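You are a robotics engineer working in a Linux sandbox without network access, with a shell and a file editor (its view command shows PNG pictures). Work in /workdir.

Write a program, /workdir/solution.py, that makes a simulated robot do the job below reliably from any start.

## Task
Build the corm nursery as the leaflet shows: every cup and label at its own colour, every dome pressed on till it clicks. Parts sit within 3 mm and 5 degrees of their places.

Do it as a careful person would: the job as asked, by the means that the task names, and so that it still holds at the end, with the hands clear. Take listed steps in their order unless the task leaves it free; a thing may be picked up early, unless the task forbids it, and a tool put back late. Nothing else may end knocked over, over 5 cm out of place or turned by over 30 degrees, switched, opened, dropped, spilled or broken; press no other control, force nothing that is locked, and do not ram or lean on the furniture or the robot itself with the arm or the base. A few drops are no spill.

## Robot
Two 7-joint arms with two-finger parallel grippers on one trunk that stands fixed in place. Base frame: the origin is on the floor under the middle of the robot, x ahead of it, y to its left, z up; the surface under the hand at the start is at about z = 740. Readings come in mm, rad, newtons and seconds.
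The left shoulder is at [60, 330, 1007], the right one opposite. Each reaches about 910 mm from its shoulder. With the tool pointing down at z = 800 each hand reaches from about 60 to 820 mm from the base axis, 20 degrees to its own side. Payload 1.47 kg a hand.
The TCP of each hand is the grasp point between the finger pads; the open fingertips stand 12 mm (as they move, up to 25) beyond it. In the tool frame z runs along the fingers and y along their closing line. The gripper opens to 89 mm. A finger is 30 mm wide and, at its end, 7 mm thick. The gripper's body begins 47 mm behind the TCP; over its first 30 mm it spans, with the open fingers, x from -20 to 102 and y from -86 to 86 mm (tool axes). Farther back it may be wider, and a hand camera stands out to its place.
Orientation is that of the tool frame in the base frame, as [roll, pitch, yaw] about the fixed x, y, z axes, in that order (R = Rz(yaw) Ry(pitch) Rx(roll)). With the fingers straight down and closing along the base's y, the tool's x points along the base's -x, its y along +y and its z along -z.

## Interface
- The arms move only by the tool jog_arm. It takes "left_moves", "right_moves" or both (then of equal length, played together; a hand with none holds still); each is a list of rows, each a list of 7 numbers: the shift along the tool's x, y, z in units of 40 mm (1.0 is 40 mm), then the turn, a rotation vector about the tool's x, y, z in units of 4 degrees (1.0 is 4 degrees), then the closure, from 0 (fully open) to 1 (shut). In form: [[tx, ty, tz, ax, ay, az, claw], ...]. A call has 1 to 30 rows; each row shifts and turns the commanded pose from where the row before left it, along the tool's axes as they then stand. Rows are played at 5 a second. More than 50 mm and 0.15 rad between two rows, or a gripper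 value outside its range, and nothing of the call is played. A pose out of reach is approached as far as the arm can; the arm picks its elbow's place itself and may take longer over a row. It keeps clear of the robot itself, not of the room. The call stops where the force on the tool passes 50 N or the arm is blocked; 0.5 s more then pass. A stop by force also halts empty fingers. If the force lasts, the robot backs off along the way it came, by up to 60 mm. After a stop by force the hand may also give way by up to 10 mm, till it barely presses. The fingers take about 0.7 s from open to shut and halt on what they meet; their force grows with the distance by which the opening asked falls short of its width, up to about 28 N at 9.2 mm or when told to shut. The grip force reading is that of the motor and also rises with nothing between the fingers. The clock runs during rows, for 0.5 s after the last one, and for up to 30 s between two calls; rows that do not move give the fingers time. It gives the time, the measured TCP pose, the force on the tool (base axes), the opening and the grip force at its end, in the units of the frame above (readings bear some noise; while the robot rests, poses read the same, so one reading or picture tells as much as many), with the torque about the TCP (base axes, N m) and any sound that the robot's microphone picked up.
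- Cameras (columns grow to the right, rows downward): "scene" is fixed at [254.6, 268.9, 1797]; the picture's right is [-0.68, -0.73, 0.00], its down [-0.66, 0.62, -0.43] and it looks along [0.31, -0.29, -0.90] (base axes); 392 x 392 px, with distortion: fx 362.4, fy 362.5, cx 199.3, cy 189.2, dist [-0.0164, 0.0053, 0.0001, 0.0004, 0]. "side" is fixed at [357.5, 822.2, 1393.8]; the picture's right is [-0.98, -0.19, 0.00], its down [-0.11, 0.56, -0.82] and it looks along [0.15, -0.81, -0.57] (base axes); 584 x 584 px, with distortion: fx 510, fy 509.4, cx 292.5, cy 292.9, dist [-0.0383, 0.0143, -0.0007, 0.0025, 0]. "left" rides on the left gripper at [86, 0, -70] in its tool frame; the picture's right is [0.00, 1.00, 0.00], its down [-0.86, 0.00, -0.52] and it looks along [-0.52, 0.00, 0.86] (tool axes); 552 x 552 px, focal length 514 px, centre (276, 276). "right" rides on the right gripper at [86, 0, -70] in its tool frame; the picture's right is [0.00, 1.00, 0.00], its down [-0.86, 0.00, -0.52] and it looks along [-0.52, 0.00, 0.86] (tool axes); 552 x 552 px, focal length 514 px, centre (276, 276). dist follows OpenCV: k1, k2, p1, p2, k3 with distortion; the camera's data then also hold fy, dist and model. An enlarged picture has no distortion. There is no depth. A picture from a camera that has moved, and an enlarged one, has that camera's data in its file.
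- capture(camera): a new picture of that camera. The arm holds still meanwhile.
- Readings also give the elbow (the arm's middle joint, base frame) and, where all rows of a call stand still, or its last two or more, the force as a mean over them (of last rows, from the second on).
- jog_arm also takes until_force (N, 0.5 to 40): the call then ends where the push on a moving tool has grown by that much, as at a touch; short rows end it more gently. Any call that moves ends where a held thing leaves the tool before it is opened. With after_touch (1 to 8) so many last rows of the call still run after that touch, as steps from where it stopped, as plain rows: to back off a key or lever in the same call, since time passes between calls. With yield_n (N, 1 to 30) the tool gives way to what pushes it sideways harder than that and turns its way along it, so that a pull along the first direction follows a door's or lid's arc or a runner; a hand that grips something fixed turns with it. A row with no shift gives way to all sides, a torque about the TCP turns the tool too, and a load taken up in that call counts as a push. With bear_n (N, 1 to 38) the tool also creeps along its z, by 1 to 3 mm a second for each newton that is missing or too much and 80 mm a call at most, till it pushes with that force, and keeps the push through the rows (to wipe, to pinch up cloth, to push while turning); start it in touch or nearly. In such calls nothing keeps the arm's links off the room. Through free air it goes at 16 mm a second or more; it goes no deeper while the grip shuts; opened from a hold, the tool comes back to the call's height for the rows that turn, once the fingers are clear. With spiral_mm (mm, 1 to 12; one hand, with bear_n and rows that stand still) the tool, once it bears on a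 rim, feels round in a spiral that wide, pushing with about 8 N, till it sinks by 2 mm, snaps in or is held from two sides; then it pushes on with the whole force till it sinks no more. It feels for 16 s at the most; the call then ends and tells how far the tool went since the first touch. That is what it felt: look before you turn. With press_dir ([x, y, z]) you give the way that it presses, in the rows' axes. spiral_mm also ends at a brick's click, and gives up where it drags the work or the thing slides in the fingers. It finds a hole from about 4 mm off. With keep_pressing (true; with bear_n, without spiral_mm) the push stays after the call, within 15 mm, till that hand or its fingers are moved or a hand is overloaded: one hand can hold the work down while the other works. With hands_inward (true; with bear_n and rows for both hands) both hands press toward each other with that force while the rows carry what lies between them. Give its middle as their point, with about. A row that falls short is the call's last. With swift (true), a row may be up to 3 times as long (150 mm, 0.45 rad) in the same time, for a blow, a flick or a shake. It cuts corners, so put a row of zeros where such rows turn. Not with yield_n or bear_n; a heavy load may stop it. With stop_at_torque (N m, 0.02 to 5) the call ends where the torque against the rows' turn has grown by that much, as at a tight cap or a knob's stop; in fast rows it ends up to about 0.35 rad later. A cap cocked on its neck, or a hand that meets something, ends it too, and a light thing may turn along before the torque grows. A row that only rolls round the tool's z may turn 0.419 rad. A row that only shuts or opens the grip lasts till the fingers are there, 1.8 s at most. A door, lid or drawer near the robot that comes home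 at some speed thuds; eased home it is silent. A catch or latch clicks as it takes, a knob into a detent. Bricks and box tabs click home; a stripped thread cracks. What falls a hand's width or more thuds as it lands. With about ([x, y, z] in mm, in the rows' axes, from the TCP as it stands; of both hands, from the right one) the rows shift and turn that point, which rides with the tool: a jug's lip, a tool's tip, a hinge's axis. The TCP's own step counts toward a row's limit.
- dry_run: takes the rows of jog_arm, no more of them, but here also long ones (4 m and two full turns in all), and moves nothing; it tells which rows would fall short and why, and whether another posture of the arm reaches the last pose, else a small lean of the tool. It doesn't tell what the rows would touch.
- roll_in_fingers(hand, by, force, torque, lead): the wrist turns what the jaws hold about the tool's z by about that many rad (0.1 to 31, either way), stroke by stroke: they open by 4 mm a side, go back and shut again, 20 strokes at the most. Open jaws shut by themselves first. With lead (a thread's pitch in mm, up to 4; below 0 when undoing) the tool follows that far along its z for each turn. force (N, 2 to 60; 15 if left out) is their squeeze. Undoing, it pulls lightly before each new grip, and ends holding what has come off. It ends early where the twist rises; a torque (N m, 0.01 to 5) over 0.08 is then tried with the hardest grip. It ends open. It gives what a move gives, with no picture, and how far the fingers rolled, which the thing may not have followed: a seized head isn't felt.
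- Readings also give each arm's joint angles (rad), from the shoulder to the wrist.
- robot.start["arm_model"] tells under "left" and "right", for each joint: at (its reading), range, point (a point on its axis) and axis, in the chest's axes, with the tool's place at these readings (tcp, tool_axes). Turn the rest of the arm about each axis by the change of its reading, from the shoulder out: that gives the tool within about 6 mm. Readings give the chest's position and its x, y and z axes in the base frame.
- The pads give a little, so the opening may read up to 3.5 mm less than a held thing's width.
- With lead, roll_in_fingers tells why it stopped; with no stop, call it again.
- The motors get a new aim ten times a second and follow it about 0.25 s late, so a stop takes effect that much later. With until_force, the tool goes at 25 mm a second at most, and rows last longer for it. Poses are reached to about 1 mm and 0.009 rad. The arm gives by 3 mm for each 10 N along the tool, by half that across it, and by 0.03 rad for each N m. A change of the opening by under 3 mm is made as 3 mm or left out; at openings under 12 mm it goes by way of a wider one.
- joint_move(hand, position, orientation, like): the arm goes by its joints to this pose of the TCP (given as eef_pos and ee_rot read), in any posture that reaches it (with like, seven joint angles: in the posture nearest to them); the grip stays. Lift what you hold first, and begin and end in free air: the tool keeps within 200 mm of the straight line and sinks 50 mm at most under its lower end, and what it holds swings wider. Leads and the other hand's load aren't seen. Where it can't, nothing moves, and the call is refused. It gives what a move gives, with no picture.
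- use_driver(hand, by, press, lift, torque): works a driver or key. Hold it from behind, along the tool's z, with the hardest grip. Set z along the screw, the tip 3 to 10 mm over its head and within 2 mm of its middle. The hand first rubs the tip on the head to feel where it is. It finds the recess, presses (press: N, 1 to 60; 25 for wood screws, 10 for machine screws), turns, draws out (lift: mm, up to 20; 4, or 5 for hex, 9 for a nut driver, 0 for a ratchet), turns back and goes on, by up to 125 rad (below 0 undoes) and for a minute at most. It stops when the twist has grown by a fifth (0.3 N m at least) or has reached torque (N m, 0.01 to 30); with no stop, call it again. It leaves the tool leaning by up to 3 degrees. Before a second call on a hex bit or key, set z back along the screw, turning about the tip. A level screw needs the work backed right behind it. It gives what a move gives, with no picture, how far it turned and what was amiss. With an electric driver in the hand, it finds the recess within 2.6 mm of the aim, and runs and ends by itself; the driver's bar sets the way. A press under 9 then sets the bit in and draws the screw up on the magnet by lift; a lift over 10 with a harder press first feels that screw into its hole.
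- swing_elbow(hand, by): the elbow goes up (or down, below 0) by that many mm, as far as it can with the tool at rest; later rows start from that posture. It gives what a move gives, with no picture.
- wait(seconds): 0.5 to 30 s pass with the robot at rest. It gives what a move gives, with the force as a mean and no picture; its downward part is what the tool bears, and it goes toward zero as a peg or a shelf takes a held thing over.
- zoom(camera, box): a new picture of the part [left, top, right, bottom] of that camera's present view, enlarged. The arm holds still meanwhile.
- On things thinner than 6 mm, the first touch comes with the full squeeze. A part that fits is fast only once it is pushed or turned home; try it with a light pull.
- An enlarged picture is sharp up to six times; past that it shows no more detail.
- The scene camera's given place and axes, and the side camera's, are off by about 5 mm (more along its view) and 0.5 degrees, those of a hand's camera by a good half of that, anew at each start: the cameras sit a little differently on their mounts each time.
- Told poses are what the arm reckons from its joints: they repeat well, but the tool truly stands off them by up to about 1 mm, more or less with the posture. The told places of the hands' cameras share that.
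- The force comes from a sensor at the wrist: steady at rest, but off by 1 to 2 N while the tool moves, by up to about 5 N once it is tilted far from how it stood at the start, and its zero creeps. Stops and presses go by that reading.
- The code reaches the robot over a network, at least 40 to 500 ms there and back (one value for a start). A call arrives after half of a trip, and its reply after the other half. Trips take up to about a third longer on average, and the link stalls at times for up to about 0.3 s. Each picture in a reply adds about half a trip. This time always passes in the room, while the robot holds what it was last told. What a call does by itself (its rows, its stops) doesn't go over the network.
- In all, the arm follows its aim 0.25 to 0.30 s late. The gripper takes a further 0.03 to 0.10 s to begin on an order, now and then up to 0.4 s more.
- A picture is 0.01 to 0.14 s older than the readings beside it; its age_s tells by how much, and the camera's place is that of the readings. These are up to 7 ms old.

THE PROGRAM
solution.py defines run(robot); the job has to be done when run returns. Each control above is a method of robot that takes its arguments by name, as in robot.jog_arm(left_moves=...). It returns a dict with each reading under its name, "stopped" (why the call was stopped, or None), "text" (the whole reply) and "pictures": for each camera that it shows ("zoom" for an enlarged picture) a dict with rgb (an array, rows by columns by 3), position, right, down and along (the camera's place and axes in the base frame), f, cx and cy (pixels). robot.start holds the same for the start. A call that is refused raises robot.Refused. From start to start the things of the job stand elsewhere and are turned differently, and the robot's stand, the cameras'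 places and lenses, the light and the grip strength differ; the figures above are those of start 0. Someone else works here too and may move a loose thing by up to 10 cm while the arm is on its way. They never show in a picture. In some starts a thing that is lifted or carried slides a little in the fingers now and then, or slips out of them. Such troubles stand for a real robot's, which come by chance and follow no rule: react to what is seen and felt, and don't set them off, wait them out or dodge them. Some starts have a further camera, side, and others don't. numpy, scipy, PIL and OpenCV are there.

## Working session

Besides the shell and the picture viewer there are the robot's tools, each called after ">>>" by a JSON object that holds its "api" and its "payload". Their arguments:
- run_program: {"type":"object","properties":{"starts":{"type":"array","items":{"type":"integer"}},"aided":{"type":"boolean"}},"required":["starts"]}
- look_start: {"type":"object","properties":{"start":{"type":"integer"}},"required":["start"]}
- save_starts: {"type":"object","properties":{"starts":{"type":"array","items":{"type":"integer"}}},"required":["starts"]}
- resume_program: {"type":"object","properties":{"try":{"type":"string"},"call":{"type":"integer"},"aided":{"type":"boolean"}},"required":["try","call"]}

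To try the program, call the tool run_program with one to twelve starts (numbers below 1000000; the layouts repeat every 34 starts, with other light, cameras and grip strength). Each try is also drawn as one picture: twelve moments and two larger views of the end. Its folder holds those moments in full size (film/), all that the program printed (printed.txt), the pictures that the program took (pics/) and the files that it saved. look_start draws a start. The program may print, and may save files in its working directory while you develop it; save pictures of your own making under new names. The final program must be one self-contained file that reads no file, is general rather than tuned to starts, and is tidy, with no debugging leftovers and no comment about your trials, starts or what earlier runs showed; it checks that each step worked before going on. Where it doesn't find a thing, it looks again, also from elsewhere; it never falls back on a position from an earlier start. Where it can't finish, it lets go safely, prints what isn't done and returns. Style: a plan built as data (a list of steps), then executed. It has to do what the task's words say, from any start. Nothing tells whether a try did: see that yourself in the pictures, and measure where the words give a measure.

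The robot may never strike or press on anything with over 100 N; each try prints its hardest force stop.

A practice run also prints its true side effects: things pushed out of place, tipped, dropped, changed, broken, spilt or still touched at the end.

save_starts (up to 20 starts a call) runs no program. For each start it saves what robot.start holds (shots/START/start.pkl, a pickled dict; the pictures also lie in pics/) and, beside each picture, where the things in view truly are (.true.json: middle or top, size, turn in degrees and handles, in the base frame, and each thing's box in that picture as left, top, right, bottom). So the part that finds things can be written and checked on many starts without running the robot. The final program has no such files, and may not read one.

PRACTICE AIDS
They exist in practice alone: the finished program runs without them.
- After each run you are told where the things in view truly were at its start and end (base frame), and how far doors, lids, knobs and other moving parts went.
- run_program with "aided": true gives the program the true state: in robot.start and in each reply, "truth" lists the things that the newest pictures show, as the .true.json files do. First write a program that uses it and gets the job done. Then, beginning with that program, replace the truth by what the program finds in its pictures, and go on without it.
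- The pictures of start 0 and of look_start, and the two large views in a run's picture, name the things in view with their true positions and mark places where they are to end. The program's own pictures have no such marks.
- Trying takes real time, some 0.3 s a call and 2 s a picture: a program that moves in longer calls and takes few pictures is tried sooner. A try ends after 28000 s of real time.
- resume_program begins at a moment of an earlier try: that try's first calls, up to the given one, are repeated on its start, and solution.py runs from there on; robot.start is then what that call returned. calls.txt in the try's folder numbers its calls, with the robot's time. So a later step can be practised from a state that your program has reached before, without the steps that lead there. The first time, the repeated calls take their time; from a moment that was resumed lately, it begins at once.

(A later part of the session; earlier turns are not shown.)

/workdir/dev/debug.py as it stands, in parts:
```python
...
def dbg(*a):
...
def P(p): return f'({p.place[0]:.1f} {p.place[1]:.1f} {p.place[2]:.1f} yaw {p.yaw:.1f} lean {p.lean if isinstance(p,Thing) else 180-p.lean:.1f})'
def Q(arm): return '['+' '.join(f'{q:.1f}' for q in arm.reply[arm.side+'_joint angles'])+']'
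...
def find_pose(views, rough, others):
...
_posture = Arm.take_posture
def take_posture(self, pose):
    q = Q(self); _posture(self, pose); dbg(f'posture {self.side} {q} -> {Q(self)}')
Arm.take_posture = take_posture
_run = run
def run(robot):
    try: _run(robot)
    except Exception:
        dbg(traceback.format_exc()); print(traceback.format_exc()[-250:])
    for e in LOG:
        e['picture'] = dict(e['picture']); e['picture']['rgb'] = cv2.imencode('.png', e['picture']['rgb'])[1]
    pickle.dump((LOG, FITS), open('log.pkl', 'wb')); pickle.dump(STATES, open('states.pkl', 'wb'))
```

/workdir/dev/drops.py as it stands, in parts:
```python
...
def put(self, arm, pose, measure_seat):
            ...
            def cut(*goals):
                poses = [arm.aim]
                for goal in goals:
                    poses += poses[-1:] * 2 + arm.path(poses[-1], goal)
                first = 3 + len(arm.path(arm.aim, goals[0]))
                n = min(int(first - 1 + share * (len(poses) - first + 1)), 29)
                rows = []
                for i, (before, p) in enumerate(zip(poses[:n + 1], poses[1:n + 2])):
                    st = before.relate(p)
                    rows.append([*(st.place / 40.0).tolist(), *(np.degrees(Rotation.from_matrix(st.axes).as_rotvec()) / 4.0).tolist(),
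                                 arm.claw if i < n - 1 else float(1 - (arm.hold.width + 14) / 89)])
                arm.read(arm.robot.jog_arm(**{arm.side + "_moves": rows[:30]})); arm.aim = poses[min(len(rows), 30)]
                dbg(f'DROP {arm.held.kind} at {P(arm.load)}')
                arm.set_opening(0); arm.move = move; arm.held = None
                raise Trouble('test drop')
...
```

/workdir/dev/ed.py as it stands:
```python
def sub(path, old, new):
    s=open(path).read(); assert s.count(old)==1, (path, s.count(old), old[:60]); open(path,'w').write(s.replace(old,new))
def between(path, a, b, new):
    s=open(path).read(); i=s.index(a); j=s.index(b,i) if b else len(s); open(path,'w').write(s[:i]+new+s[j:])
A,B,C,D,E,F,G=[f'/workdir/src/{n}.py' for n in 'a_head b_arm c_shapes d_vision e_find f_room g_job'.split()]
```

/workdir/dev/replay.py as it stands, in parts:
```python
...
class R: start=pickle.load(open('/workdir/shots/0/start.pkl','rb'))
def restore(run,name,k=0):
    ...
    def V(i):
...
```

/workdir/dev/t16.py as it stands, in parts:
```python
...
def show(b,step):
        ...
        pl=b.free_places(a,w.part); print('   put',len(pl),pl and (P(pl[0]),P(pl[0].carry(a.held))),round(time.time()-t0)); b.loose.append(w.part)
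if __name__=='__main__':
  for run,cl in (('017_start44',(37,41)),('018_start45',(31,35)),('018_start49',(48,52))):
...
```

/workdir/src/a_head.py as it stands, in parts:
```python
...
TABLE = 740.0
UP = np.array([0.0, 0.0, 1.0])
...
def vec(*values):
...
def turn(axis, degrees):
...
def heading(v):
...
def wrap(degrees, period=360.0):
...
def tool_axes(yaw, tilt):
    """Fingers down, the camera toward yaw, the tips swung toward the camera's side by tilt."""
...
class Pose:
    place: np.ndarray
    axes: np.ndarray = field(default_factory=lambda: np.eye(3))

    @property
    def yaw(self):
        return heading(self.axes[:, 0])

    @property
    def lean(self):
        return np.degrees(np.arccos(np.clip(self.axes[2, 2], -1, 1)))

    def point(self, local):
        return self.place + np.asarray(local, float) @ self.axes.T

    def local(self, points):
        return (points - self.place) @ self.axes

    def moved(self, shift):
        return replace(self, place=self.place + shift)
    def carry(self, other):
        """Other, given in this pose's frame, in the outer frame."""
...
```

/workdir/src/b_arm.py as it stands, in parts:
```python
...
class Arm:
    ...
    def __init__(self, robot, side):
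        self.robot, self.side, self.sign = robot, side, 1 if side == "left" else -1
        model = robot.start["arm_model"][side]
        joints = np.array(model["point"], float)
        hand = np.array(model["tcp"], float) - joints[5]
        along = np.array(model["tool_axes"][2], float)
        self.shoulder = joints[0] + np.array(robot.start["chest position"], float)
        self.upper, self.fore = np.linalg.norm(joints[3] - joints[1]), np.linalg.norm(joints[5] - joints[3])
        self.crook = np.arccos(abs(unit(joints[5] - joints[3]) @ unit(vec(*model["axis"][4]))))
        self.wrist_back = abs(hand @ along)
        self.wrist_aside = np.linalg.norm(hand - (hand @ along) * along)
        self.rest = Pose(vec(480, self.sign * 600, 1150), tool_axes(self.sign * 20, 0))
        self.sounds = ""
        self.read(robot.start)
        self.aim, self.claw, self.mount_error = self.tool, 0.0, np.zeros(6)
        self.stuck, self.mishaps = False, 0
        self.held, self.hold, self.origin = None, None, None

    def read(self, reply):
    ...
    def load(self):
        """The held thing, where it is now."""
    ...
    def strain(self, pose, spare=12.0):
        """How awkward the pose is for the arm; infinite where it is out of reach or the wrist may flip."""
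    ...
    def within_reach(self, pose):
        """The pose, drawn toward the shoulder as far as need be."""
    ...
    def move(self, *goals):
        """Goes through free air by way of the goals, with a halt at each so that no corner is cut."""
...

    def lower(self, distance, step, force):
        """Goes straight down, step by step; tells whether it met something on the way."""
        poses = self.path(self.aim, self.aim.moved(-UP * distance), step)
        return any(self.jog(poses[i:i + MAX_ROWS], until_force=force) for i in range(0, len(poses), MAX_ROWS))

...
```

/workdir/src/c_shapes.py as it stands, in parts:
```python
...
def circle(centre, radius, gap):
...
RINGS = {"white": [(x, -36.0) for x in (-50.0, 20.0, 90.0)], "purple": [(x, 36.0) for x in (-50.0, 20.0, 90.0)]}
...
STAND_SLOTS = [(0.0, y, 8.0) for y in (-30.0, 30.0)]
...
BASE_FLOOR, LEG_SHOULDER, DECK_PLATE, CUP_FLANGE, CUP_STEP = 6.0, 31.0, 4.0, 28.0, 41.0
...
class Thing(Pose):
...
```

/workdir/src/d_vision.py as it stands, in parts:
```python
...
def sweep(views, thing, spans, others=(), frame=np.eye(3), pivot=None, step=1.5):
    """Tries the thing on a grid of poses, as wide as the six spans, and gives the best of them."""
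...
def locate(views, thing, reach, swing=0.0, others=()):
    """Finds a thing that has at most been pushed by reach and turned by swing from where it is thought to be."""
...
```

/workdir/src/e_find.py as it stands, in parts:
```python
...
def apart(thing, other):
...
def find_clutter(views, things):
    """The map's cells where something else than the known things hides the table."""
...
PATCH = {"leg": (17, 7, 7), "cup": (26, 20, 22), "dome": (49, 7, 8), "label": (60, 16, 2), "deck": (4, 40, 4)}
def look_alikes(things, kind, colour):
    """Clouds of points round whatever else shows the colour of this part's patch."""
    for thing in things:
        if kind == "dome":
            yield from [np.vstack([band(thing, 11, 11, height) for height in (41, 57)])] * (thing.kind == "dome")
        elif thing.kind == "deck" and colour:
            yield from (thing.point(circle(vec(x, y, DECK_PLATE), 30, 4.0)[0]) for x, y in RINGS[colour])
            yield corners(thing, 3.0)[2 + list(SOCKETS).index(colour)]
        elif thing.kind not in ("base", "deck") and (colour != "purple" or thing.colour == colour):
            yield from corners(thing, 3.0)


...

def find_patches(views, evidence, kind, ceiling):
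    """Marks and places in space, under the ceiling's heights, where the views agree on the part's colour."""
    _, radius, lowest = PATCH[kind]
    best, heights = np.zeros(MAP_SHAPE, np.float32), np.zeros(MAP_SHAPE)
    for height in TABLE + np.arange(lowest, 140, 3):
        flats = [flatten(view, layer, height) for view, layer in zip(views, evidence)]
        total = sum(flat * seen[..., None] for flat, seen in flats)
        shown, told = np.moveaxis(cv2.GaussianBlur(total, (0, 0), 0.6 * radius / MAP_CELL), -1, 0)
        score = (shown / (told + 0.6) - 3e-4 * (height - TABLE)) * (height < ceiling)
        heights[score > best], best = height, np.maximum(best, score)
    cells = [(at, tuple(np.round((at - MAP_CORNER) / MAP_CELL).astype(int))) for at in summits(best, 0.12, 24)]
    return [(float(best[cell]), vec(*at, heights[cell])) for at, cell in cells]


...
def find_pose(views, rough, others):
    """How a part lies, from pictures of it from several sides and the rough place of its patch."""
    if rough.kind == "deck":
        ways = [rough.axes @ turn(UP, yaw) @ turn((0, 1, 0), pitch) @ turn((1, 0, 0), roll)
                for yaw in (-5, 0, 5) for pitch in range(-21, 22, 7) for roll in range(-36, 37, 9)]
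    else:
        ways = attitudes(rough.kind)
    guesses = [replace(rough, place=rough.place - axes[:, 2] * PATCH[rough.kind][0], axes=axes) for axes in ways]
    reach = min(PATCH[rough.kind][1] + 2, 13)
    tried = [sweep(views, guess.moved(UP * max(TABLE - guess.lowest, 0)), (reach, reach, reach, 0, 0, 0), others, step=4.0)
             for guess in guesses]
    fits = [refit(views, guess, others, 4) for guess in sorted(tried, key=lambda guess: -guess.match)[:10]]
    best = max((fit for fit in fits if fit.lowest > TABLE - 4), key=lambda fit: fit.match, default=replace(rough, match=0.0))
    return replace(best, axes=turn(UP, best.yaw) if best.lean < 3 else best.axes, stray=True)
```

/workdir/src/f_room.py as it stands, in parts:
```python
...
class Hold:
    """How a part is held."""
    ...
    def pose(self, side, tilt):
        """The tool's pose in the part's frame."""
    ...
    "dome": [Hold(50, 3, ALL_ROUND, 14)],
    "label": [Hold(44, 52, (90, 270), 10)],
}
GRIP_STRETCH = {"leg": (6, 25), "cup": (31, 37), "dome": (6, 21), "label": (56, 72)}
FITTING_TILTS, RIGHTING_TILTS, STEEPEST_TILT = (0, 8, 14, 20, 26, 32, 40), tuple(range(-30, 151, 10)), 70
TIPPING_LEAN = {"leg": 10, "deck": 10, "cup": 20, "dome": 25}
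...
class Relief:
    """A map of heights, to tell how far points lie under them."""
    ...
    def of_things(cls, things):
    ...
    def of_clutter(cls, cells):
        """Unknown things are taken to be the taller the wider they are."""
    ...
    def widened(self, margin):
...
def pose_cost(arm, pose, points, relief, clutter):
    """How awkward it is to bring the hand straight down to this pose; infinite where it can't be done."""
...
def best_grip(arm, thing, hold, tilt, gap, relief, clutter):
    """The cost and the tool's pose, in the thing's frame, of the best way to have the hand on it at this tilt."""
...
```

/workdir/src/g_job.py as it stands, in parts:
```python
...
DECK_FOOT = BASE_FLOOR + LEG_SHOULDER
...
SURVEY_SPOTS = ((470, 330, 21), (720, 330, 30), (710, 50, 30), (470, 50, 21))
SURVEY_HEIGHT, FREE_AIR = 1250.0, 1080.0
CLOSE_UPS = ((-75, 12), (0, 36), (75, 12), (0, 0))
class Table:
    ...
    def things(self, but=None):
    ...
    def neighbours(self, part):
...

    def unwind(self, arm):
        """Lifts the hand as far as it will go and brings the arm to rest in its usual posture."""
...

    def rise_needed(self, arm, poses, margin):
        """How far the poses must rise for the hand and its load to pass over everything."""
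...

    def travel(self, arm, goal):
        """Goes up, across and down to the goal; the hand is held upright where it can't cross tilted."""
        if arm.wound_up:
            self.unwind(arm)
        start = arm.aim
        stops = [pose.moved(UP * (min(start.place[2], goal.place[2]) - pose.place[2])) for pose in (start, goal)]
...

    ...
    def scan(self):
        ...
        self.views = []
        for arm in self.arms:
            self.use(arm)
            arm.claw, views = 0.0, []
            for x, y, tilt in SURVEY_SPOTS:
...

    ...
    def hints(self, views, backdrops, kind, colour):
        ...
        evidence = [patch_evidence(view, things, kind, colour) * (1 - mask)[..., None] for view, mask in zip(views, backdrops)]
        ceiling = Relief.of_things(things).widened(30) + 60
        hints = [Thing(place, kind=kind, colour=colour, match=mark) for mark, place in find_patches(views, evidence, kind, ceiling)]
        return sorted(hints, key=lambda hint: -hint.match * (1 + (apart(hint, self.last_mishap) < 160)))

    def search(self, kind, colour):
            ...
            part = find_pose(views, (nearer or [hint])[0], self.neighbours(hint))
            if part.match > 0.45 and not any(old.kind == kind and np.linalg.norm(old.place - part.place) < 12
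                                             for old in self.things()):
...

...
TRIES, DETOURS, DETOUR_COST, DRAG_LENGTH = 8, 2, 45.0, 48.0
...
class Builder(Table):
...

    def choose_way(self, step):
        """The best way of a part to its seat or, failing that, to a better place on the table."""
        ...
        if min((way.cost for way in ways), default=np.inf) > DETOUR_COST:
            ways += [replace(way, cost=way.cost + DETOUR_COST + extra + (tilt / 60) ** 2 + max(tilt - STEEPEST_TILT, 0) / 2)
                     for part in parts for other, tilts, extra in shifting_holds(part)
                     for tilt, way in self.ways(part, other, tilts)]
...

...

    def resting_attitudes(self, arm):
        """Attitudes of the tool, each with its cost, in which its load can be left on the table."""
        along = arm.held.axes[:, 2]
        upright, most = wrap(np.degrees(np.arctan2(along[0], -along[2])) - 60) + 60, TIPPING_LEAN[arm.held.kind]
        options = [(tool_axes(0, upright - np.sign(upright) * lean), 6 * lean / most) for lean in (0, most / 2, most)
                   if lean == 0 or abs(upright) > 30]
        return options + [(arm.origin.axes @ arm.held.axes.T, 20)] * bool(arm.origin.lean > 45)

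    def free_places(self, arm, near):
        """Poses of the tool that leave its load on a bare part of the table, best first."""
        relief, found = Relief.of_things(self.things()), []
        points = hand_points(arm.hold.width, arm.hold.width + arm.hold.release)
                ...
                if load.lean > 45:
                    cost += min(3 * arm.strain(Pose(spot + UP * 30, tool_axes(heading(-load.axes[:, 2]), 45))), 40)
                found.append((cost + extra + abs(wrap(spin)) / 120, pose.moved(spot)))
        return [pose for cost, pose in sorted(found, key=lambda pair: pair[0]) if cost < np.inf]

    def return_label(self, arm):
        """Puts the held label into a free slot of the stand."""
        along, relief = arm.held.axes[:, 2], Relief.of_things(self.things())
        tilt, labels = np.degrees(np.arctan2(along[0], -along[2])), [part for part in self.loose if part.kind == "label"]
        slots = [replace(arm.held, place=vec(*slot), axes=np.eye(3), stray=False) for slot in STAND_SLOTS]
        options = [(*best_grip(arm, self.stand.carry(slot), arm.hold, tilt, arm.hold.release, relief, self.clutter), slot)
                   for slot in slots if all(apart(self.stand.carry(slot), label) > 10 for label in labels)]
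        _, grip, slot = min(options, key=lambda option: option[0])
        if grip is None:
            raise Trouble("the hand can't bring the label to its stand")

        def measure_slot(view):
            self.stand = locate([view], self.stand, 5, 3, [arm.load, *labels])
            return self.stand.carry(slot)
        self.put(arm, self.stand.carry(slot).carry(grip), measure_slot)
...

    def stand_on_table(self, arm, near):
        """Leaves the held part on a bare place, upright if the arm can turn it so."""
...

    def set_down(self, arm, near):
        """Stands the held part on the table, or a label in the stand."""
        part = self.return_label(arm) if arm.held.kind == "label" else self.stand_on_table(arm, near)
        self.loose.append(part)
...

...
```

```bash
cd /workdir; python3 - <<'EOF'
exec(open('dev/ed.py').read())
# --- arm
between(B,'    def take_posture(','    def lower(','''    def take_posture(self, pose):
        """Goes by the joints to a pose in free air, with the elbow up; tells whether the robot found a way."""
        bearing, twist = self.sign * np.radians([self.bearing(pose.place), self.twist(pose)])
        try:
            self.read(self.robot.joint_move(
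                hand=self.side, position=pose.place.tolist(), like=[-float(bearing), 0.3, 0, 1.5, 0, 1.2, float(twist)],
                orientation=Rotation.from_matrix(pose.axes).as_euler("xyz").tolist()))
        except self.robot.Refused:
            return False
        self.aim, self.stuck = self.tool, False
        return True

''')
sub(B,'vec(480, self.sign * 600, 1150)','vec(520, self.sign * 620, 1110)')
sub(G,'SURVEY_HEIGHT, FREE_AIR = 1250.0, 1080.0','SURVEY_HEIGHT, FREE_AIR = 1250.0, 1020.0')
between(G,'    def unwind(','    def rise_needed','''    def swing(self, arm, goal):
        """Lifts the hand into free air and brings it over the goal by the joints, which unwinds the arm."""
        level = max(FREE_AIR, arm.aim.place[2] + self.rise_needed(arm, [arm.aim], 40) + 70)
        over = arm.within_reach(goal.moved(UP * max(FREE_AIR - goal.place[2], 0)))
        for stop in (arm.aim.moved(UP * max(level - arm.aim.place[2], 0)), arm.rest):
            try:
                arm.move(stop)
            except Trouble:
                if self.rise_needed(arm, [arm.tool], 40) > -55:
                    raise
            if arm.take_posture(over) or arm.take_posture(arm.rest):
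                return
        arm.stuck = False

''')
sub(G,'''        if arm.wound_up:
            self.unwind(arm)
''','''        if arm.wound_up or not arm.held and max(arm.aim.place[2], goal.place[2]) > FREE_AIR + 50:
            self.swing(arm, goal)
''')
sub(G,'''        for arm in self.arms:
            self.unwind(arm)
''','''        for arm in self.arms:
            self.swing(arm, arm.rest)
''')
# --- search
sub(E,'''            yield from (thing.point(circle(vec(x, y, DECK_PLATE), 30, 4.0)[0]) for x, y in RINGS[colour])
''','''            for x, y in RINGS[colour]:
                rims = [circle(vec(x, y, DECK_PLATE), radius, radius / 3)[0] for radius in (20, 30)]
                yield from thing.point(np.stack([*rims, *np.roll(rims, 1, axis=1)], 1))
''')
sub(E,'def find_patches(views, evidence, kind, ceiling):','def find_patches(views, evidence, kind, floor, ceiling):')
sub(E,'''"""Marks and places in space, under the ceiling's heights, where''','''"""Marks and places in space, between the floor's and the ceiling's heights, where''')
sub(E,'np.arange(lowest, 140, 3)','np.arange(lowest, 160, 3)')
sub(E,'(shown / (told + 0.6) - 3e-4 * (height - TABLE)) * (height < ceiling)','(shown / (told + 0.6) - 3e-4 * (height - floor)) * (floor + lowest <= height) * (height < ceiling)')
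sub(E,'''    reach = min(PATCH[rough.kind][1] + 2, 13)
    tried = [sweep(views, guess.moved(UP * max(TABLE - guess.lowest, 0)), (reach, reach, reach, 0, 0, 0), others, step=4.0)
             for guess in guesses]
''','''    reach, frame = min(PATCH[rough.kind][1] + 3, 20), np.diag([1.0, 1.0, 3.0])
    tried = [sweep(views, guess.moved(UP * max(TABLE - guess.lowest, 0)), (reach, reach, reach / 4, 0, 0, 0), others, frame,
                   step=4.0) for guess in guesses]
''')
sub(G,'''        ceiling = Relief.of_things(things).widened(30) + 60
        hints = [Thing(place, kind=kind, colour=colour, match=mark) for mark, place in find_patches(views, evidence, kind, ceiling)]
''','''        relief = Relief.of_things(things)
        floor, ceiling = np.minimum(relief.widened(0), TABLE + DECK_FOOT + DECK_PLATE), relief.widened(30) + 60
        hints = [Thing(place, kind=kind, colour=colour, match=mark)
                 for mark, place in find_patches(views, evidence, kind, floor, ceiling)]
''')
sub(G,'if part.match > 0.45 and not any(old.kind','if part.match > 0.48 and not any(old.kind')
# --- label
sub(F,'[Hold(44, 52, (90, 270), 10)]','[Hold(44, low, (90, 270), 10) for low in (42, 50, 58)]')
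sub(F,'FITTING_TILTS, RIGHTING_TILTS, STEEPEST_TILT = (0, 8, 14, 20, 26, 32, 40), tuple(range(-30, 151, 10)), 70',
      'FITTING_TILTS, RIGHTING_TILTS = (0, 8, 14, 20, 26, 32, 40), tuple(range(-60, 151, 10))')
sub(G,'''            ways += [replace(way, cost=way.cost + DETOUR_COST + extra + (tilt / 60) ** 2 + max(tilt - STEEPEST_TILT, 0) / 2)
''','''            ways += [replace(way, cost=way.cost + DETOUR_COST + extra + self.righting_cost(way, tilt))
''')
sub(G,'    def choose_way(','''    def best_slot(self, arm, label, hold, tilt):
        """The cost, the grip and the place in the stand's frame of the best free slot for the label."""
        relief, labels = Relief.of_things(self.things(but=label)), [part for part in self.loose if part.kind == "label"]
        slots = [Thing(vec(*slot), kind="label", colour=label.colour) for slot in STAND_SLOTS]
        return min(((*best_grip(arm, self.stand.carry(slot), hold, tilt, hold.release, relief, self.clutter), slot)
                    for slot in slots if all(apart(self.stand.carry(slot), other) > 10 for other in labels)),
                   key=lambda option: option[0], default=(np.inf, None, None))

    def righting_cost(self, way, tilt):
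        """How hard it will be to stand up a part that is held at this tilt."""
        if way.part.kind == "label":
            return min(self.best_slot(way.arm, way.part, way.hold, tilt)[0], 30)
        return min((tilt / 60) ** 2 + max(tilt - 70, -35 - tilt, 0) / 2, 30)

    def choose_way(''')
between(G,'    def resting_attitudes','    def free_places','''    def resting_attitudes(self, arm):
        """Attitudes of the tool, each with its cost, that stand its load up or leave it as it lay."""
        options = [(arm.origin.axes @ arm.held.axes.T, 20)]
        if arm.held.kind in TIPPING_LEAN:
            most = TIPPING_LEAN[arm.held.kind]
            leans = (0, most / 2, most) if abs(arm.held_tilt) > 30 else (0,)
            options = options * bool(arm.origin.lean > 45) + [
                (tool_axes(0, arm.held_tilt - np.sign(arm.held_tilt) * lean), 6 * lean / most) for lean in leans]
        return options

''')
sub(B,'''    @property
    def heard_snap''','''    @property
    def held_tilt(self):
        """The tool's tilt at which its load is upright."""
        along = self.held.axes[:, 2]
        return wrap(np.degrees(np.arctan2(along[0], -along[2])) - 45) + 45

    @property
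    def heard_snap''')
sub(G,'''                    cost += min(3 * arm.strain(Pose(spot + UP * 30, tool_axes(heading(-load.axes[:, 2]), 45))), 40)
''','''                    steep = Pose(spot + UP * 34 + 20 * load.axes[:, 2] + load.place - arm.held.place @ pose.axes.T * 0, tool_axes(heading(-load.axes[:, 2]), 65))
                    cost += min(pose_cost(arm, steep, points, relief, self.clutter), 60)
''')
s=open(G).read()
s=s.replace("steep = Pose(spot + UP * 34 + 20 * load.axes[:, 2] + load.place - arm.held.place @ pose.axes.T * 0, tool_axes(heading(-load.axes[:, 2]), 65))",
 "steep = Pose(vec(*(spot + pose.place + 20 * load.axes[:, 2])[:2], TABLE + 44),\n                                 tool_axes(heading(-load.axes[:, 2]), 65))")
open(G,'w').write(s)
between(G,'    def return_label','    def stand_on_table','''    def return_label(self, arm):
        """Puts the held label into a free slot of the stand, if the hand gets to one."""
        _, grip, slot = self.best_slot(arm, arm.held, arm.hold, arm.held_tilt)
        if grip is None:
            return None

        def measure_slot(view):
            labels = [part for part in self.loose if part.kind == "label"]
            self.stand = locate([view], self.stand, 5, 3, [arm.load, *labels])
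            return self.stand.carry(slot)
        self.put(arm, self.stand.carry(slot).carry(grip), measure_slot)
        return self.stand.carry(slot)

''')
sub(G,'part = self.return_label(arm) if arm.held.kind == "label" else self.stand_on_table(arm, near)','part = arm.held.kind == "label" and self.return_label(arm) or self.stand_on_table(arm, near)')
sub('dev/debug.py',"""    q = Q(self); _posture(self, pose); dbg(f'posture {self.side} {q} -> {Q(self)}')""","""    q, w = Q(self), self.wound_up; ok = _posture(self, pose)
    if w or not ok or self.wound_up or self.reply['stopped']: dbg(f'posture {self.side} {q} -> {Q(self)} {ok} {self.reply["stopped"]}')
    return ok""")
sub('dev/drops.py',"arm.aim = poses[min(len(rows), 30)]","arm.aim = arm.tool")
EOF
cat > dev/t17.py <<'EOF'
exec(open('/workdir/dev/t16.py').read().split("if __name__")[0])
def research(run,k):
    b=restore(run,'search',k); H=b.hints(b.views,b.backdrops,*b.args); views=[b.V(i) for i in range(b.n,b.n+4)]; t0=time.time()
    N=[h for h in b.hints(views,[1-v.free for v in views],*b.args) if apart(h,H[0])<40]
    print(run,k,b.args,[(h.place.round().tolist(),round(h.match,2)) for h in H[:3]+N[:1]])
    f=find_pose(views,(N or H)[0],b.neighbours(H[0])); print('  ',P(f),round(f.match,2),round(time.time()-t0))
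    b.loose.append(f); b.clutter=Relief.of_clutter(find_clutter(b.views,b.things()))
    show(b,next(s for s in b.plan if s not in b.done)); return b,f
if __name__=='__main__':
    for run,sort in (('019_start44',['cup','purple']),('019_start51',['cup','purple']),('019_start45',['label','white'])):
        k=[a for n,a in restore(run,'search',None)].index(sort); b,f=research(run,k)
    a=b.arms[0]; a.tool=a.aim=Pose(vec(443,243,765),tool_axes(-146.5,0))
    for at in ((600,250),(560,300),(700,200)):
      for yaw in range(0,360,60):
        b.loose[-1]=replace(f,place=vec(*at,741.5),axes=turn(UP,yaw)@turn((1,0,0),90)); show(b,next(s for s in b.plan if s not in b.done))
EOF
python3 dev/t17.py 2>&1 | cut -c1-190
```

```text
019_start44 4 ['cup', 'purple'] [([522.0, 2.0, 804.0], 0.28), ([556.0, -2.0, 807.0], 0.25), ([554.0, 0.0, 804.0], 0.3)]
   (542.2 6.0 780.8 yaw -155.2 lean 0.0) 0.88 33
  right cost 1.1 (542.2 6.0 780.8 yaw -155.2 lean 0.0) pick (542.2 6.0 833.0 yaw 4.8 lean 0.0) direct 0
019_start51 1 ['cup', 'purple'] [([574.0, 12.0, 804.0], 0.27), ([580.0, 22.0, 804.0], 0.3)]
   (567.2 25.3 780.8 yaw 101.9 lean 0.0) 0.86 32
  right cost 2.1 (567.2 25.3 780.8 yaw 101.9 lean 0.0) pick (567.2 25.3 832.9 yaw 51.9 lean 0.0) direct 0
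019_start45 4 ['label', 'white'] [([446.0, 248.0, 742.0], 0.76), ([170.0, -514.0, 742.0], 0.31), ([626.0, -508.0, 745.0], 0.3), ([448.0, 248.0, 742.0], 0.68)]
   (499.0 280.8 741.3 yaw -56.5 lean 89.8) 0.86 14
  left cost 63.3 (499.0 280.8 741.3 yaw -56.5 lean 89.8) pick (443.6 243.7 769.7 yaw 32.7 lean 29.9) DETOUR rel 60 42 18 0.0 1
   put 165 ('(546.9 219.0 770.4 yaw 112.7 lean 29.9)', '(520.0 280.0 741.9 yaw 23.5 lean 89.8)') 1
  left cost 51.9 (600.0 250.0 741.5 yaw 0.0 lean 90.0) pick (600.0 173.4 768.8 yaw 90.0 lean 40.0) DETOUR rel 50 50 18 0.0 2
   put 134 ('(600.0 173.4 768.8 yaw 90.0 lean 40.0)', '(600.0 250.0 741.5 yaw -0.0 lean 90.0)') 1
  left cost 78.6 (600.0 250.0 741.5 yaw 60.0 lean 90.0) pick (655.5 217.9 768.4 yaw -30.0 lean 20.0) DETOUR rel 70 42 18 0.0 1
   put 199 ('(600.0 185.9 768.4 yaw -90.0 lean 20.0)', '(600.0 250.0 741.5 yaw 0.0 lean 90.0)') 0
  left cost 78.7 (600.0 250.0 741.5 yaw 120.0 lean 90.0) pick (655.5 282.1 768.4 yaw 30.0 lean 20.0) DETOUR rel 70 42 18 0.0 1
   put 199 ('(600.0 185.9 768.4 yaw -90.0 lean 20.0)', '(600.0 250.0 741.5 yaw 0.0 lean 90.0)') 0
  left cost 60.7 (600.0 250.0 741.5 yaw 180.0 lean 90.0) pick (600.0 316.7 769.0 yaw -90.0 lean 30.0) DETOUR rel 60 42 18 0.0 1
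   put 167 ('(620.0 173.3 769.0 yaw 90.0 lean 30.0)', '(620.0 240.0 741.5 yaw -0.0 lean 90.0)') 1
  none 1
  left cost 60.2 (600.0 250.0 741.5 yaw -60.0 lean 90.0) pick (542.2 216.6 769.0 yaw 30.0 lean 30.0) DETOUR rel 60 42 18 0.0 1
   put 167 ('(620.0 173.3 769.0 yaw 90.0 lean 30.0)', '(620.0 240.0 741.5 yaw 0.0 lean 90.0)') 1
  left cost 52.1 (560.0 300.0 741.5 yaw 0.0 lean 90.0) pick (560.0 231.4 768.8 yaw 90.0 lean 40.0) DETOUR rel 50 42 18 0.0 2
   put 124 ('(580.0 231.4 768.8 yaw 90.0 lean 40.0)', '(580.0 300.0 741.5 yaw -0.0 lean 90.0)') 1
  left cost 78.6 (560.0 300.0 741.5 yaw 60.0 lean 90.0) pick (615.5 267.9 768.4 yaw -30.0 lean 20.0) DETOUR rel 70 42 18 0.0 1
   put 196 ('(581.9 259.8 768.4 yaw -70.0 lean 20.0)', '(560.0 320.0 741.5 yaw 20.0 lean 90.0)') 0
  left cost 78.6 (560.0 300.0 741.5 yaw 120.0 lean 90.0) pick (615.5 332.1 768.4 yaw 30.0 lean 20.0) DETOUR rel 70 42 18 0.0 1
   put 196 ('(581.9 259.8 768.4 yaw -70.0 lean 20.0)', '(560.0 320.0 741.5 yaw 20.0 lean 90.0)') 0
  left cost 79.6 (560.0 300.0 741.5 yaw 180.0 lean 90.0) pick (560.0 357.0 764.6 yaw 90.0 lean 0.0) DETOUR rel 90 42 18 0.0 1
   put 214 ('(579.5 246.4 764.6 yaw -70.0 lean 0.0)', '(560.0 300.0 741.5 yaw 20.0 lean 90.0)') 0
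  left cost 85.9 (560.0 300.0 741.5 yaw -120.0 lean 90.0) pick (496.8 336.5 764.6 yaw 150.0 lean 0.0) DETOUR rel 90 58 18 0.0 1
   put 215 ('(585.0 251.4 764.6 yaw -70.0 lean 0.0)', '(560.0 320.0 741.5 yaw 20.0 lean 90.0)') 0
  right cost 79.9 (560.0 300.0 741.5 yaw -60.0 lean 90.0) pick (502.2 266.6 769.0 yaw 30.0 lean 30.0) DETOUR rel 60 42 18 0.0 1
   put 212 ('(494.3 288.4 769.0 yaw 10.0 lean 30.0)', '(560.0 300.0 741.5 yaw -80.0 lean 90.0)') 1
  left cost 79.3 (700.0 200.0 741.5 yaw 0.0 lean 90.0) pick (700.0 135.9 768.4 yaw -90.0 lean 20.0) DETOUR rel 70 42 18 0.0 1
   put 202 ('(678.1 139.8 768.4 yaw -110.0 lean 20.0)', '(700.0 200.0 741.5 yaw -20.0 lean 90.0)') 0
  left cost 79.1 (700.0 200.0 741.5 yaw 60.0 lean 90.0) pick (755.5 168.0 768.4 yaw -30.0 lean 20.0) DETOUR rel 110 58 18 0.0 1
   put 214 ('(678.1 139.8 768.4 yaw -110.0 lean 20.0)', '(700.0 200.0 741.5 yaw -20.0 lean 90.0)') 0
  left cost 78.7 (700.0 200.0 741.5 yaw 120.0 lean 90.0) pick (749.4 228.5 764.6 yaw 30.0 lean 0.0) DETOUR rel 90 42 18 0.0 1
   put 214 ('(680.5 146.4 764.6 yaw -110.0 lean 0.0)', '(700.0 200.0 741.5 yaw -20.0 lean 90.0)') 0
  left cost 51.3 (700.0 200.0 741.5 yaw 180.0 lean 90.0) pick (700.0 268.6 768.8 yaw -90.0 lean 40.0) DETOUR rel 50 42 18 0.0 1
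   put 175 ('(696.6 135.6 768.8 yaw 70.0 lean 40.0)', '(720.0 200.0 741.5 yaw -20.0 lean 90.0)') 1
  none 1
  left cost 52.0 (700.0 200.0 741.5 yaw -60.0 lean 90.0) pick (640.6 165.7 768.8 yaw 30.0 lean 40.0) DETOUR rel 50 42 18 0.0 1
   put 175 ('(696.6 135.6 768.8 yaw 70.0 lean 40.0)', '(720.0 200.0 741.5 yaw -20.0 lean 90.0)') 1
```

```bash
cd /workdir && ls && cat dev/build.sh && wc -l src/*.py && cat src/a_head.py src/b_arm.py
```

```text
dev
pics
runs
shots
solution.py
src
start0
tmp
#!/bin/sh
cd /workdir; cat src/[a-z]_*.py "$@" > solution.py; python3 -c "import ast;ast.parse(open('solution.py').read())"
   83 src/a_head.py
  200 src/b_arm.py
  193 src/c_shapes.py
  181 src/d_vision.py
  322 src/e_find.py
  132 src/f_room.py
  592 src/g_job.py
 1703 total
"""Builds the corm nursery: legs, deck, white cups, purple cups, domes, labels.

Lengths are in mm and angles in degrees. Places are in the robot's base frame.
"""
from collections import Counter
from dataclasses import dataclass, field, replace
from itertools import islice, product

import cv2
import numpy as np
from scipy.optimize import least_squares
from scipy.spatial.transform import Rotation

TABLE = 740.0
UP = np.array([0.0, 0.0, 1.0])


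class Trouble(Exception):
    """A step didn't work; the text tells why."""


def vec(*values):
    return np.array(values, float)


def unit(v):
    return v / np.linalg.norm(v, axis=-1, keepdims=True)


def cross(a, b):
    return vec(a[1] * b[2] - a[2] * b[1], a[2] * b[0] - a[0] * b[2], a[0] * b[1] - a[1] * b[0])


def turn(axis, degrees):
    return Rotation.from_rotvec(np.radians(degrees) * np.asarray(axis, float)).as_matrix()


def heading(v):
    return np.degrees(np.arctan2(v[1], v[0]))


def wrap(degrees, period=360.0):
    return (degrees + period / 2) % period - period / 2


def tool_axes(yaw, tilt):
    """Fingers down, the camera toward yaw, the tips swung toward the camera's side by tilt."""
    return turn(UP, yaw) @ turn((0, 1, 0), -tilt) @ np.diag([1.0, -1.0, -1.0])



@dataclass(eq=False)
class Pose:
    place: np.ndarray
    axes: np.ndarray = field(default_factory=lambda: np.eye(3))

    @property
    def yaw(self):
        return heading(self.axes[:, 0])

    @property
    def lean(self):
        return np.degrees(np.arccos(np.clip(self.axes[2, 2], -1, 1)))

    def point(self, local):
        return self.place + np.asarray(local, float) @ self.axes.T

    def local(self, points):
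        return (points - self.place) @ self.axes

    def moved(self, shift):
        return replace(self, place=self.place + shift)

    def carry(self, other):
        """Other, given in this pose's frame, in the outer frame."""
        return replace(other, place=self.point(other.place), axes=self.axes @ other.axes)

    def relate(self, other):
        """Other, given in the outer frame, in this pose's frame."""
        return replace(other, place=self.local(other.place), axes=self.axes.T @ other.axes)

    def inverse(self):
        return Pose(-self.place @ self.axes, self.axes.T)


# ---------------------------------------------------------------- the arms

FULL_OPENING = 89.0
CAMERA = Pose(vec(86, 0, -70), unit(np.array([[0, 1, 0], [-0.86, 0, -0.52], [-0.52, 0, 0.86]])).T)
ROW_SHIFT, ROW_TURN, MAX_ROWS, REST_ROWS = 32.0, 7.5, 28, 2
GIVE = 0.62  # mm that the aim runs ahead of the tool for each newton of push


def tip_depth(opening):
    """How far the fingertips stand beyond the TCP."""
    swing = 35.5 - (FULL_OPENING - opening) / 2
    return np.sqrt(55.0 ** 2 - swing ** 2) - 30.0


def aimed_at(point, distance, yaw, tilt):
    """The tool's pose from which its camera has the point in the middle of the picture."""
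    axes = tool_axes(yaw, tilt)
    return Pose(point - axes @ CAMERA.point((0, 0, distance)), axes)


class Arm:
    """One arm: aim is its commanded pose, tool the measured one, held its load in the tool's frame."""

    def __init__(self, robot, side):
        self.robot, self.side, self.sign = robot, side, 1 if side == "left" else -1
        model = robot.start["arm_model"][side]
        joints = np.array(model["point"], float)
        hand = np.array(model["tcp"], float) - joints[5]
        along = np.array(model["tool_axes"][2], float)
        self.shoulder = joints[0] + np.array(robot.start["chest position"], float)
        self.upper, self.fore = np.linalg.norm(joints[3] - joints[1]), np.linalg.norm(joints[5] - joints[3])
        self.crook = np.arccos(abs(unit(joints[5] - joints[3]) @ unit(vec(*model["axis"][4]))))
        self.wrist_back = abs(hand @ along)
        self.wrist_aside = np.linalg.norm(hand - (hand @ along) * along)
        self.rest = Pose(vec(520, self.sign * 620, 1110), tool_axes(self.sign * 20, 0))
        self.sounds = ""
        self.read(robot.start)
        self.aim, self.claw, self.mount_error = self.tool, 0.0, np.zeros(6)
        self.stuck, self.mishaps = False, 0
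        self.held, self.hold, self.origin = None, None, None

    def read(self, reply):
        self.reply = reply
        self.tool = Pose(np.array(reply[self.side + "_eef_pos"], float),
                         Rotation.from_euler("xyz", reply[self.side + "_ee_rot"]).as_matrix())
        self.opening, self.force = reply[self.side + "_opening"], reply[self.side + "_force"]
        self.sounds += "".join(row for row in reply.get("text", "").splitlines() if row.startswith("heard"))

    @property
    def load(self):
        """The held thing, where it is now."""
        return self.tool.carry(self.held)

    @property
    def held_tilt(self):
        """The tool's tilt at which its load is upright."""
        along = self.held.axes[:, 2]
        return wrap(np.degrees(np.arctan2(along[0], -along[2])) - 45) + 45

    @property
    def heard_snap(self):
        return "snap" in self.sounds or "click" in self.sounds

    @property
    def wound_up(self):
        """Whether the shoulder's or the wrist's joints have turned against each other."""
        joints = np.abs(self.reply[self.side + "_joint angles"])
        return self.stuck or max(joints[0], joints[2], joints[4]) > (2.6 if self.held else 2.1)

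    def grips(self, width):
        return abs(self.opening - width) < min(3.5, width / 2)

    def bearing(self, place):
        return heading(place - self.shoulder)

    def twist(self, pose):
        """The camera's side, counted from the way the arm points; the wrist can't pass 180."""
        return wrap(pose.yaw - self.bearing(pose.place))

    def posture(self, pose):
        """With the elbow up: the wrist's place from the shoulder, and its roll, bend and twist in rad."""
        along = pose.axes[:, 2]
        flange = pose.place - self.wrist_back * along - self.shoulder
        forearm = outward = unit(flange * (1, 1, 0))
        for _ in range(3):
            level = vec(-outward[1], outward[0], 0)
            hinge = unit(cross(forearm, along) + 1e-6 * level)
            hinge *= np.sign(hinge @ level)
            aside = cross(along, hinge)
            wrist = flange - self.wrist_aside * aside
            span, outward = np.linalg.norm(wrist), unit(wrist * (1, 1, 0))
            corner = np.arccos(np.clip((span ** 2 + self.fore ** 2 - self.upper ** 2) / (2 * span * self.fore), -1, 1))
            slope = np.arcsin(wrist[2] / span) - corner - self.crook
            forearm = np.cos(slope) * outward + np.sin(slope) * UP
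        roll, twist = np.arccos(np.clip([hinge @ level, aside @ pose.axes[:, 0]], -1, 1))
        return wrist, roll, np.arctan2(forearm @ aside, forearm @ along), twist

    def strain(self, pose, spare=12.0):
        """How awkward the pose is for the arm; infinite where it is out of reach or the wrist may flip."""
        wrist, roll, bend, twist = self.posture(pose)
        span = np.linalg.norm(wrist)
        if not (215 if bend > 0.2 else 290) < span < self.upper + self.fore - spare or np.hypot(*wrist[:2]) < 120:
            return np.inf
        if roll > (1.4 if bend > 0.2 else 0.4) or twist > 2.7 or abs(self.twist(pose)) > 155:
            return np.inf
        return (twist / 2.0) ** 4 + (roll / 1.15) ** 4 + (0.3 / max(bend, 0.17)) ** 2 + (240 / span) ** 8

    def reaches(self, pose, spare=12.0):
        return self.strain(pose, spare) < np.inf

    def within_reach(self, pose):
        """The pose, drawn toward the shoulder as far as need be."""
        inward = unit((self.shoulder - pose.place) * (1, 1, 0))
        for _ in range(60):
            if np.linalg.norm(self.posture(pose)[0]) <= self.upper + self.fore - 8.0:
                break
            pose = pose.moved(4.0 * inward)
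        return pose

    def path(self, start, goal, step=ROW_SHIFT):
        """Poses a row apart up to goal; the wrist turns the way in which it is free."""
        spin = self.twist(goal) - self.twist(start) + wrap(self.bearing(goal.place) - self.bearing(start.place))
        swing = Rotation.from_matrix(start.axes.T @ turn(UP, -spin) @ goal.axes).as_rotvec()
        angle = abs(spin) + np.degrees(np.linalg.norm(swing))
        count = int(np.ceil(max(np.linalg.norm(goal.place - start.place) / step, angle / ROW_TURN, 1)))
        poses = [Pose(start.place + share * (goal.place - start.place),
                      turn(UP, share * spin) @ start.axes @ Rotation.from_rotvec(share * swing).as_matrix())
                 for share in np.arange(1, count + 1) / count]
        return [self.within_reach(pose) for pose in poses]

    def jog(self, poses, **options):
        """Plays the poses as rows of one call; tells whether the call was stopped."""
        rows = []
        for before, pose in zip([self.aim, *poses], poses):
            step = before.relate(pose)
            swing = np.degrees(Rotation.from_matrix(step.axes).as_rotvec())
            rows.append([*(step.place / 40.0).tolist(), *(swing / 4.0).tolist(), self.claw])
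        self.read(self.robot.jog_arm(**{self.side + "_moves": rows}, **options))
        stopped = bool(self.reply["stopped"])
        self.aim = replace(poses[-1], place=self.tool.place) if stopped else poses[-1]
        return stopped

    def play(self, poses):
        """Plays the poses, in as many calls as it takes, and comes to rest at the last."""
        poses = poses + poses[-1:] * REST_ROWS
        for part in np.array_split(np.arange(len(poses)), np.ceil(len(poses) / MAX_ROWS)):
            if self.jog([poses[i] for i in part]):
                self.aim = self.tool
                raise Trouble(f"the {self.side} arm was stopped: {self.reply['stopped']}")

    def move(self, *goals):
        """Goes through free air by way of the goals, with a halt at each so that no corner is cut."""
        poses = [self.aim]
        for goal in goals:
            if np.linalg.norm(goal.place - poses[-1].place) > 0.01 or goal is goals[-1]:
                poses += poses[-1:] * REST_ROWS * (len(poses) > 1) + self.path(poses[-1], goal)
        self.play(poses[1:])
        if np.linalg.norm(self.tool.place - self.aim.place) > 2.0:
            self.aim = replace(self.aim, place=self.tool.place)
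            self.play(self.path(self.aim, poses[-1]))
        shift = self.tool.place - self.aim.place
        swing = Rotation.from_matrix(self.aim.axes.T @ self.tool.axes).as_rotvec()
        if np.linalg.norm(shift) > 6.0 or np.degrees(np.linalg.norm(swing)) > 3.0:
            self.aim, self.stuck, self.mishaps = self.tool, True, self.mishaps + 1
            raise Trouble(f"the {self.side} arm fell short")
        self.aim = Pose(self.aim.place + 0.4 * shift, self.aim.axes @ Rotation.from_rotvec(0.4 * swing).as_matrix())

    def take_posture(self, pose):
        """Goes by the joints to a pose in free air, with the elbow up; tells whether the robot found a way."""
        bearing, twist = self.sign * np.radians([self.bearing(pose.place), self.twist(pose)])
        try:
            self.read(self.robot.joint_move(
                hand=self.side, position=pose.place.tolist(), like=[-float(bearing), 0.3, 0, 1.5, 0, 1.2, float(twist)],
                orientation=Rotation.from_matrix(pose.axes).as_euler("xyz").tolist()))
        except self.robot.Refused:
            return False
        self.aim, self.stuck = self.tool, False
        return True

    def lower(self, distance, step, force):
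        """Goes straight down, step by step; tells whether it met something on the way."""
        poses = self.path(self.aim, self.aim.moved(-UP * distance), step)
        return any(self.jog(poses[i:i + MAX_ROWS], until_force=force) for i in range(0, len(poses), MAX_ROWS))

    def press(self, force, rows, shift=np.zeros(3)):
        """Bears down with the force for so many rows, over which the hand goes sideways by the shift."""
        poses = [self.aim.moved(shift * (n + 1) / rows) for n in range(rows)]
        if not self.jog(poses, bear_n=force, press_dir=(-UP @ self.aim.axes).tolist()):
            height = self.tool.place[2] - GIVE * max(self.force[2], 0)
            self.aim = replace(self.aim, place=vec(*self.aim.place[:2], height))

    def set_opening(self, opening):
        self.claw = float(np.clip(1 - opening / FULL_OPENING, 0, 1))
        self.jog([self.aim] * 3)

    def look(self):
        picture = self.robot.capture(camera=self.side)["pictures"][self.side]
        return View(picture, Fingers(self.tool.place, self.tool.axes, opening=self.opening), self.mount_error)
```

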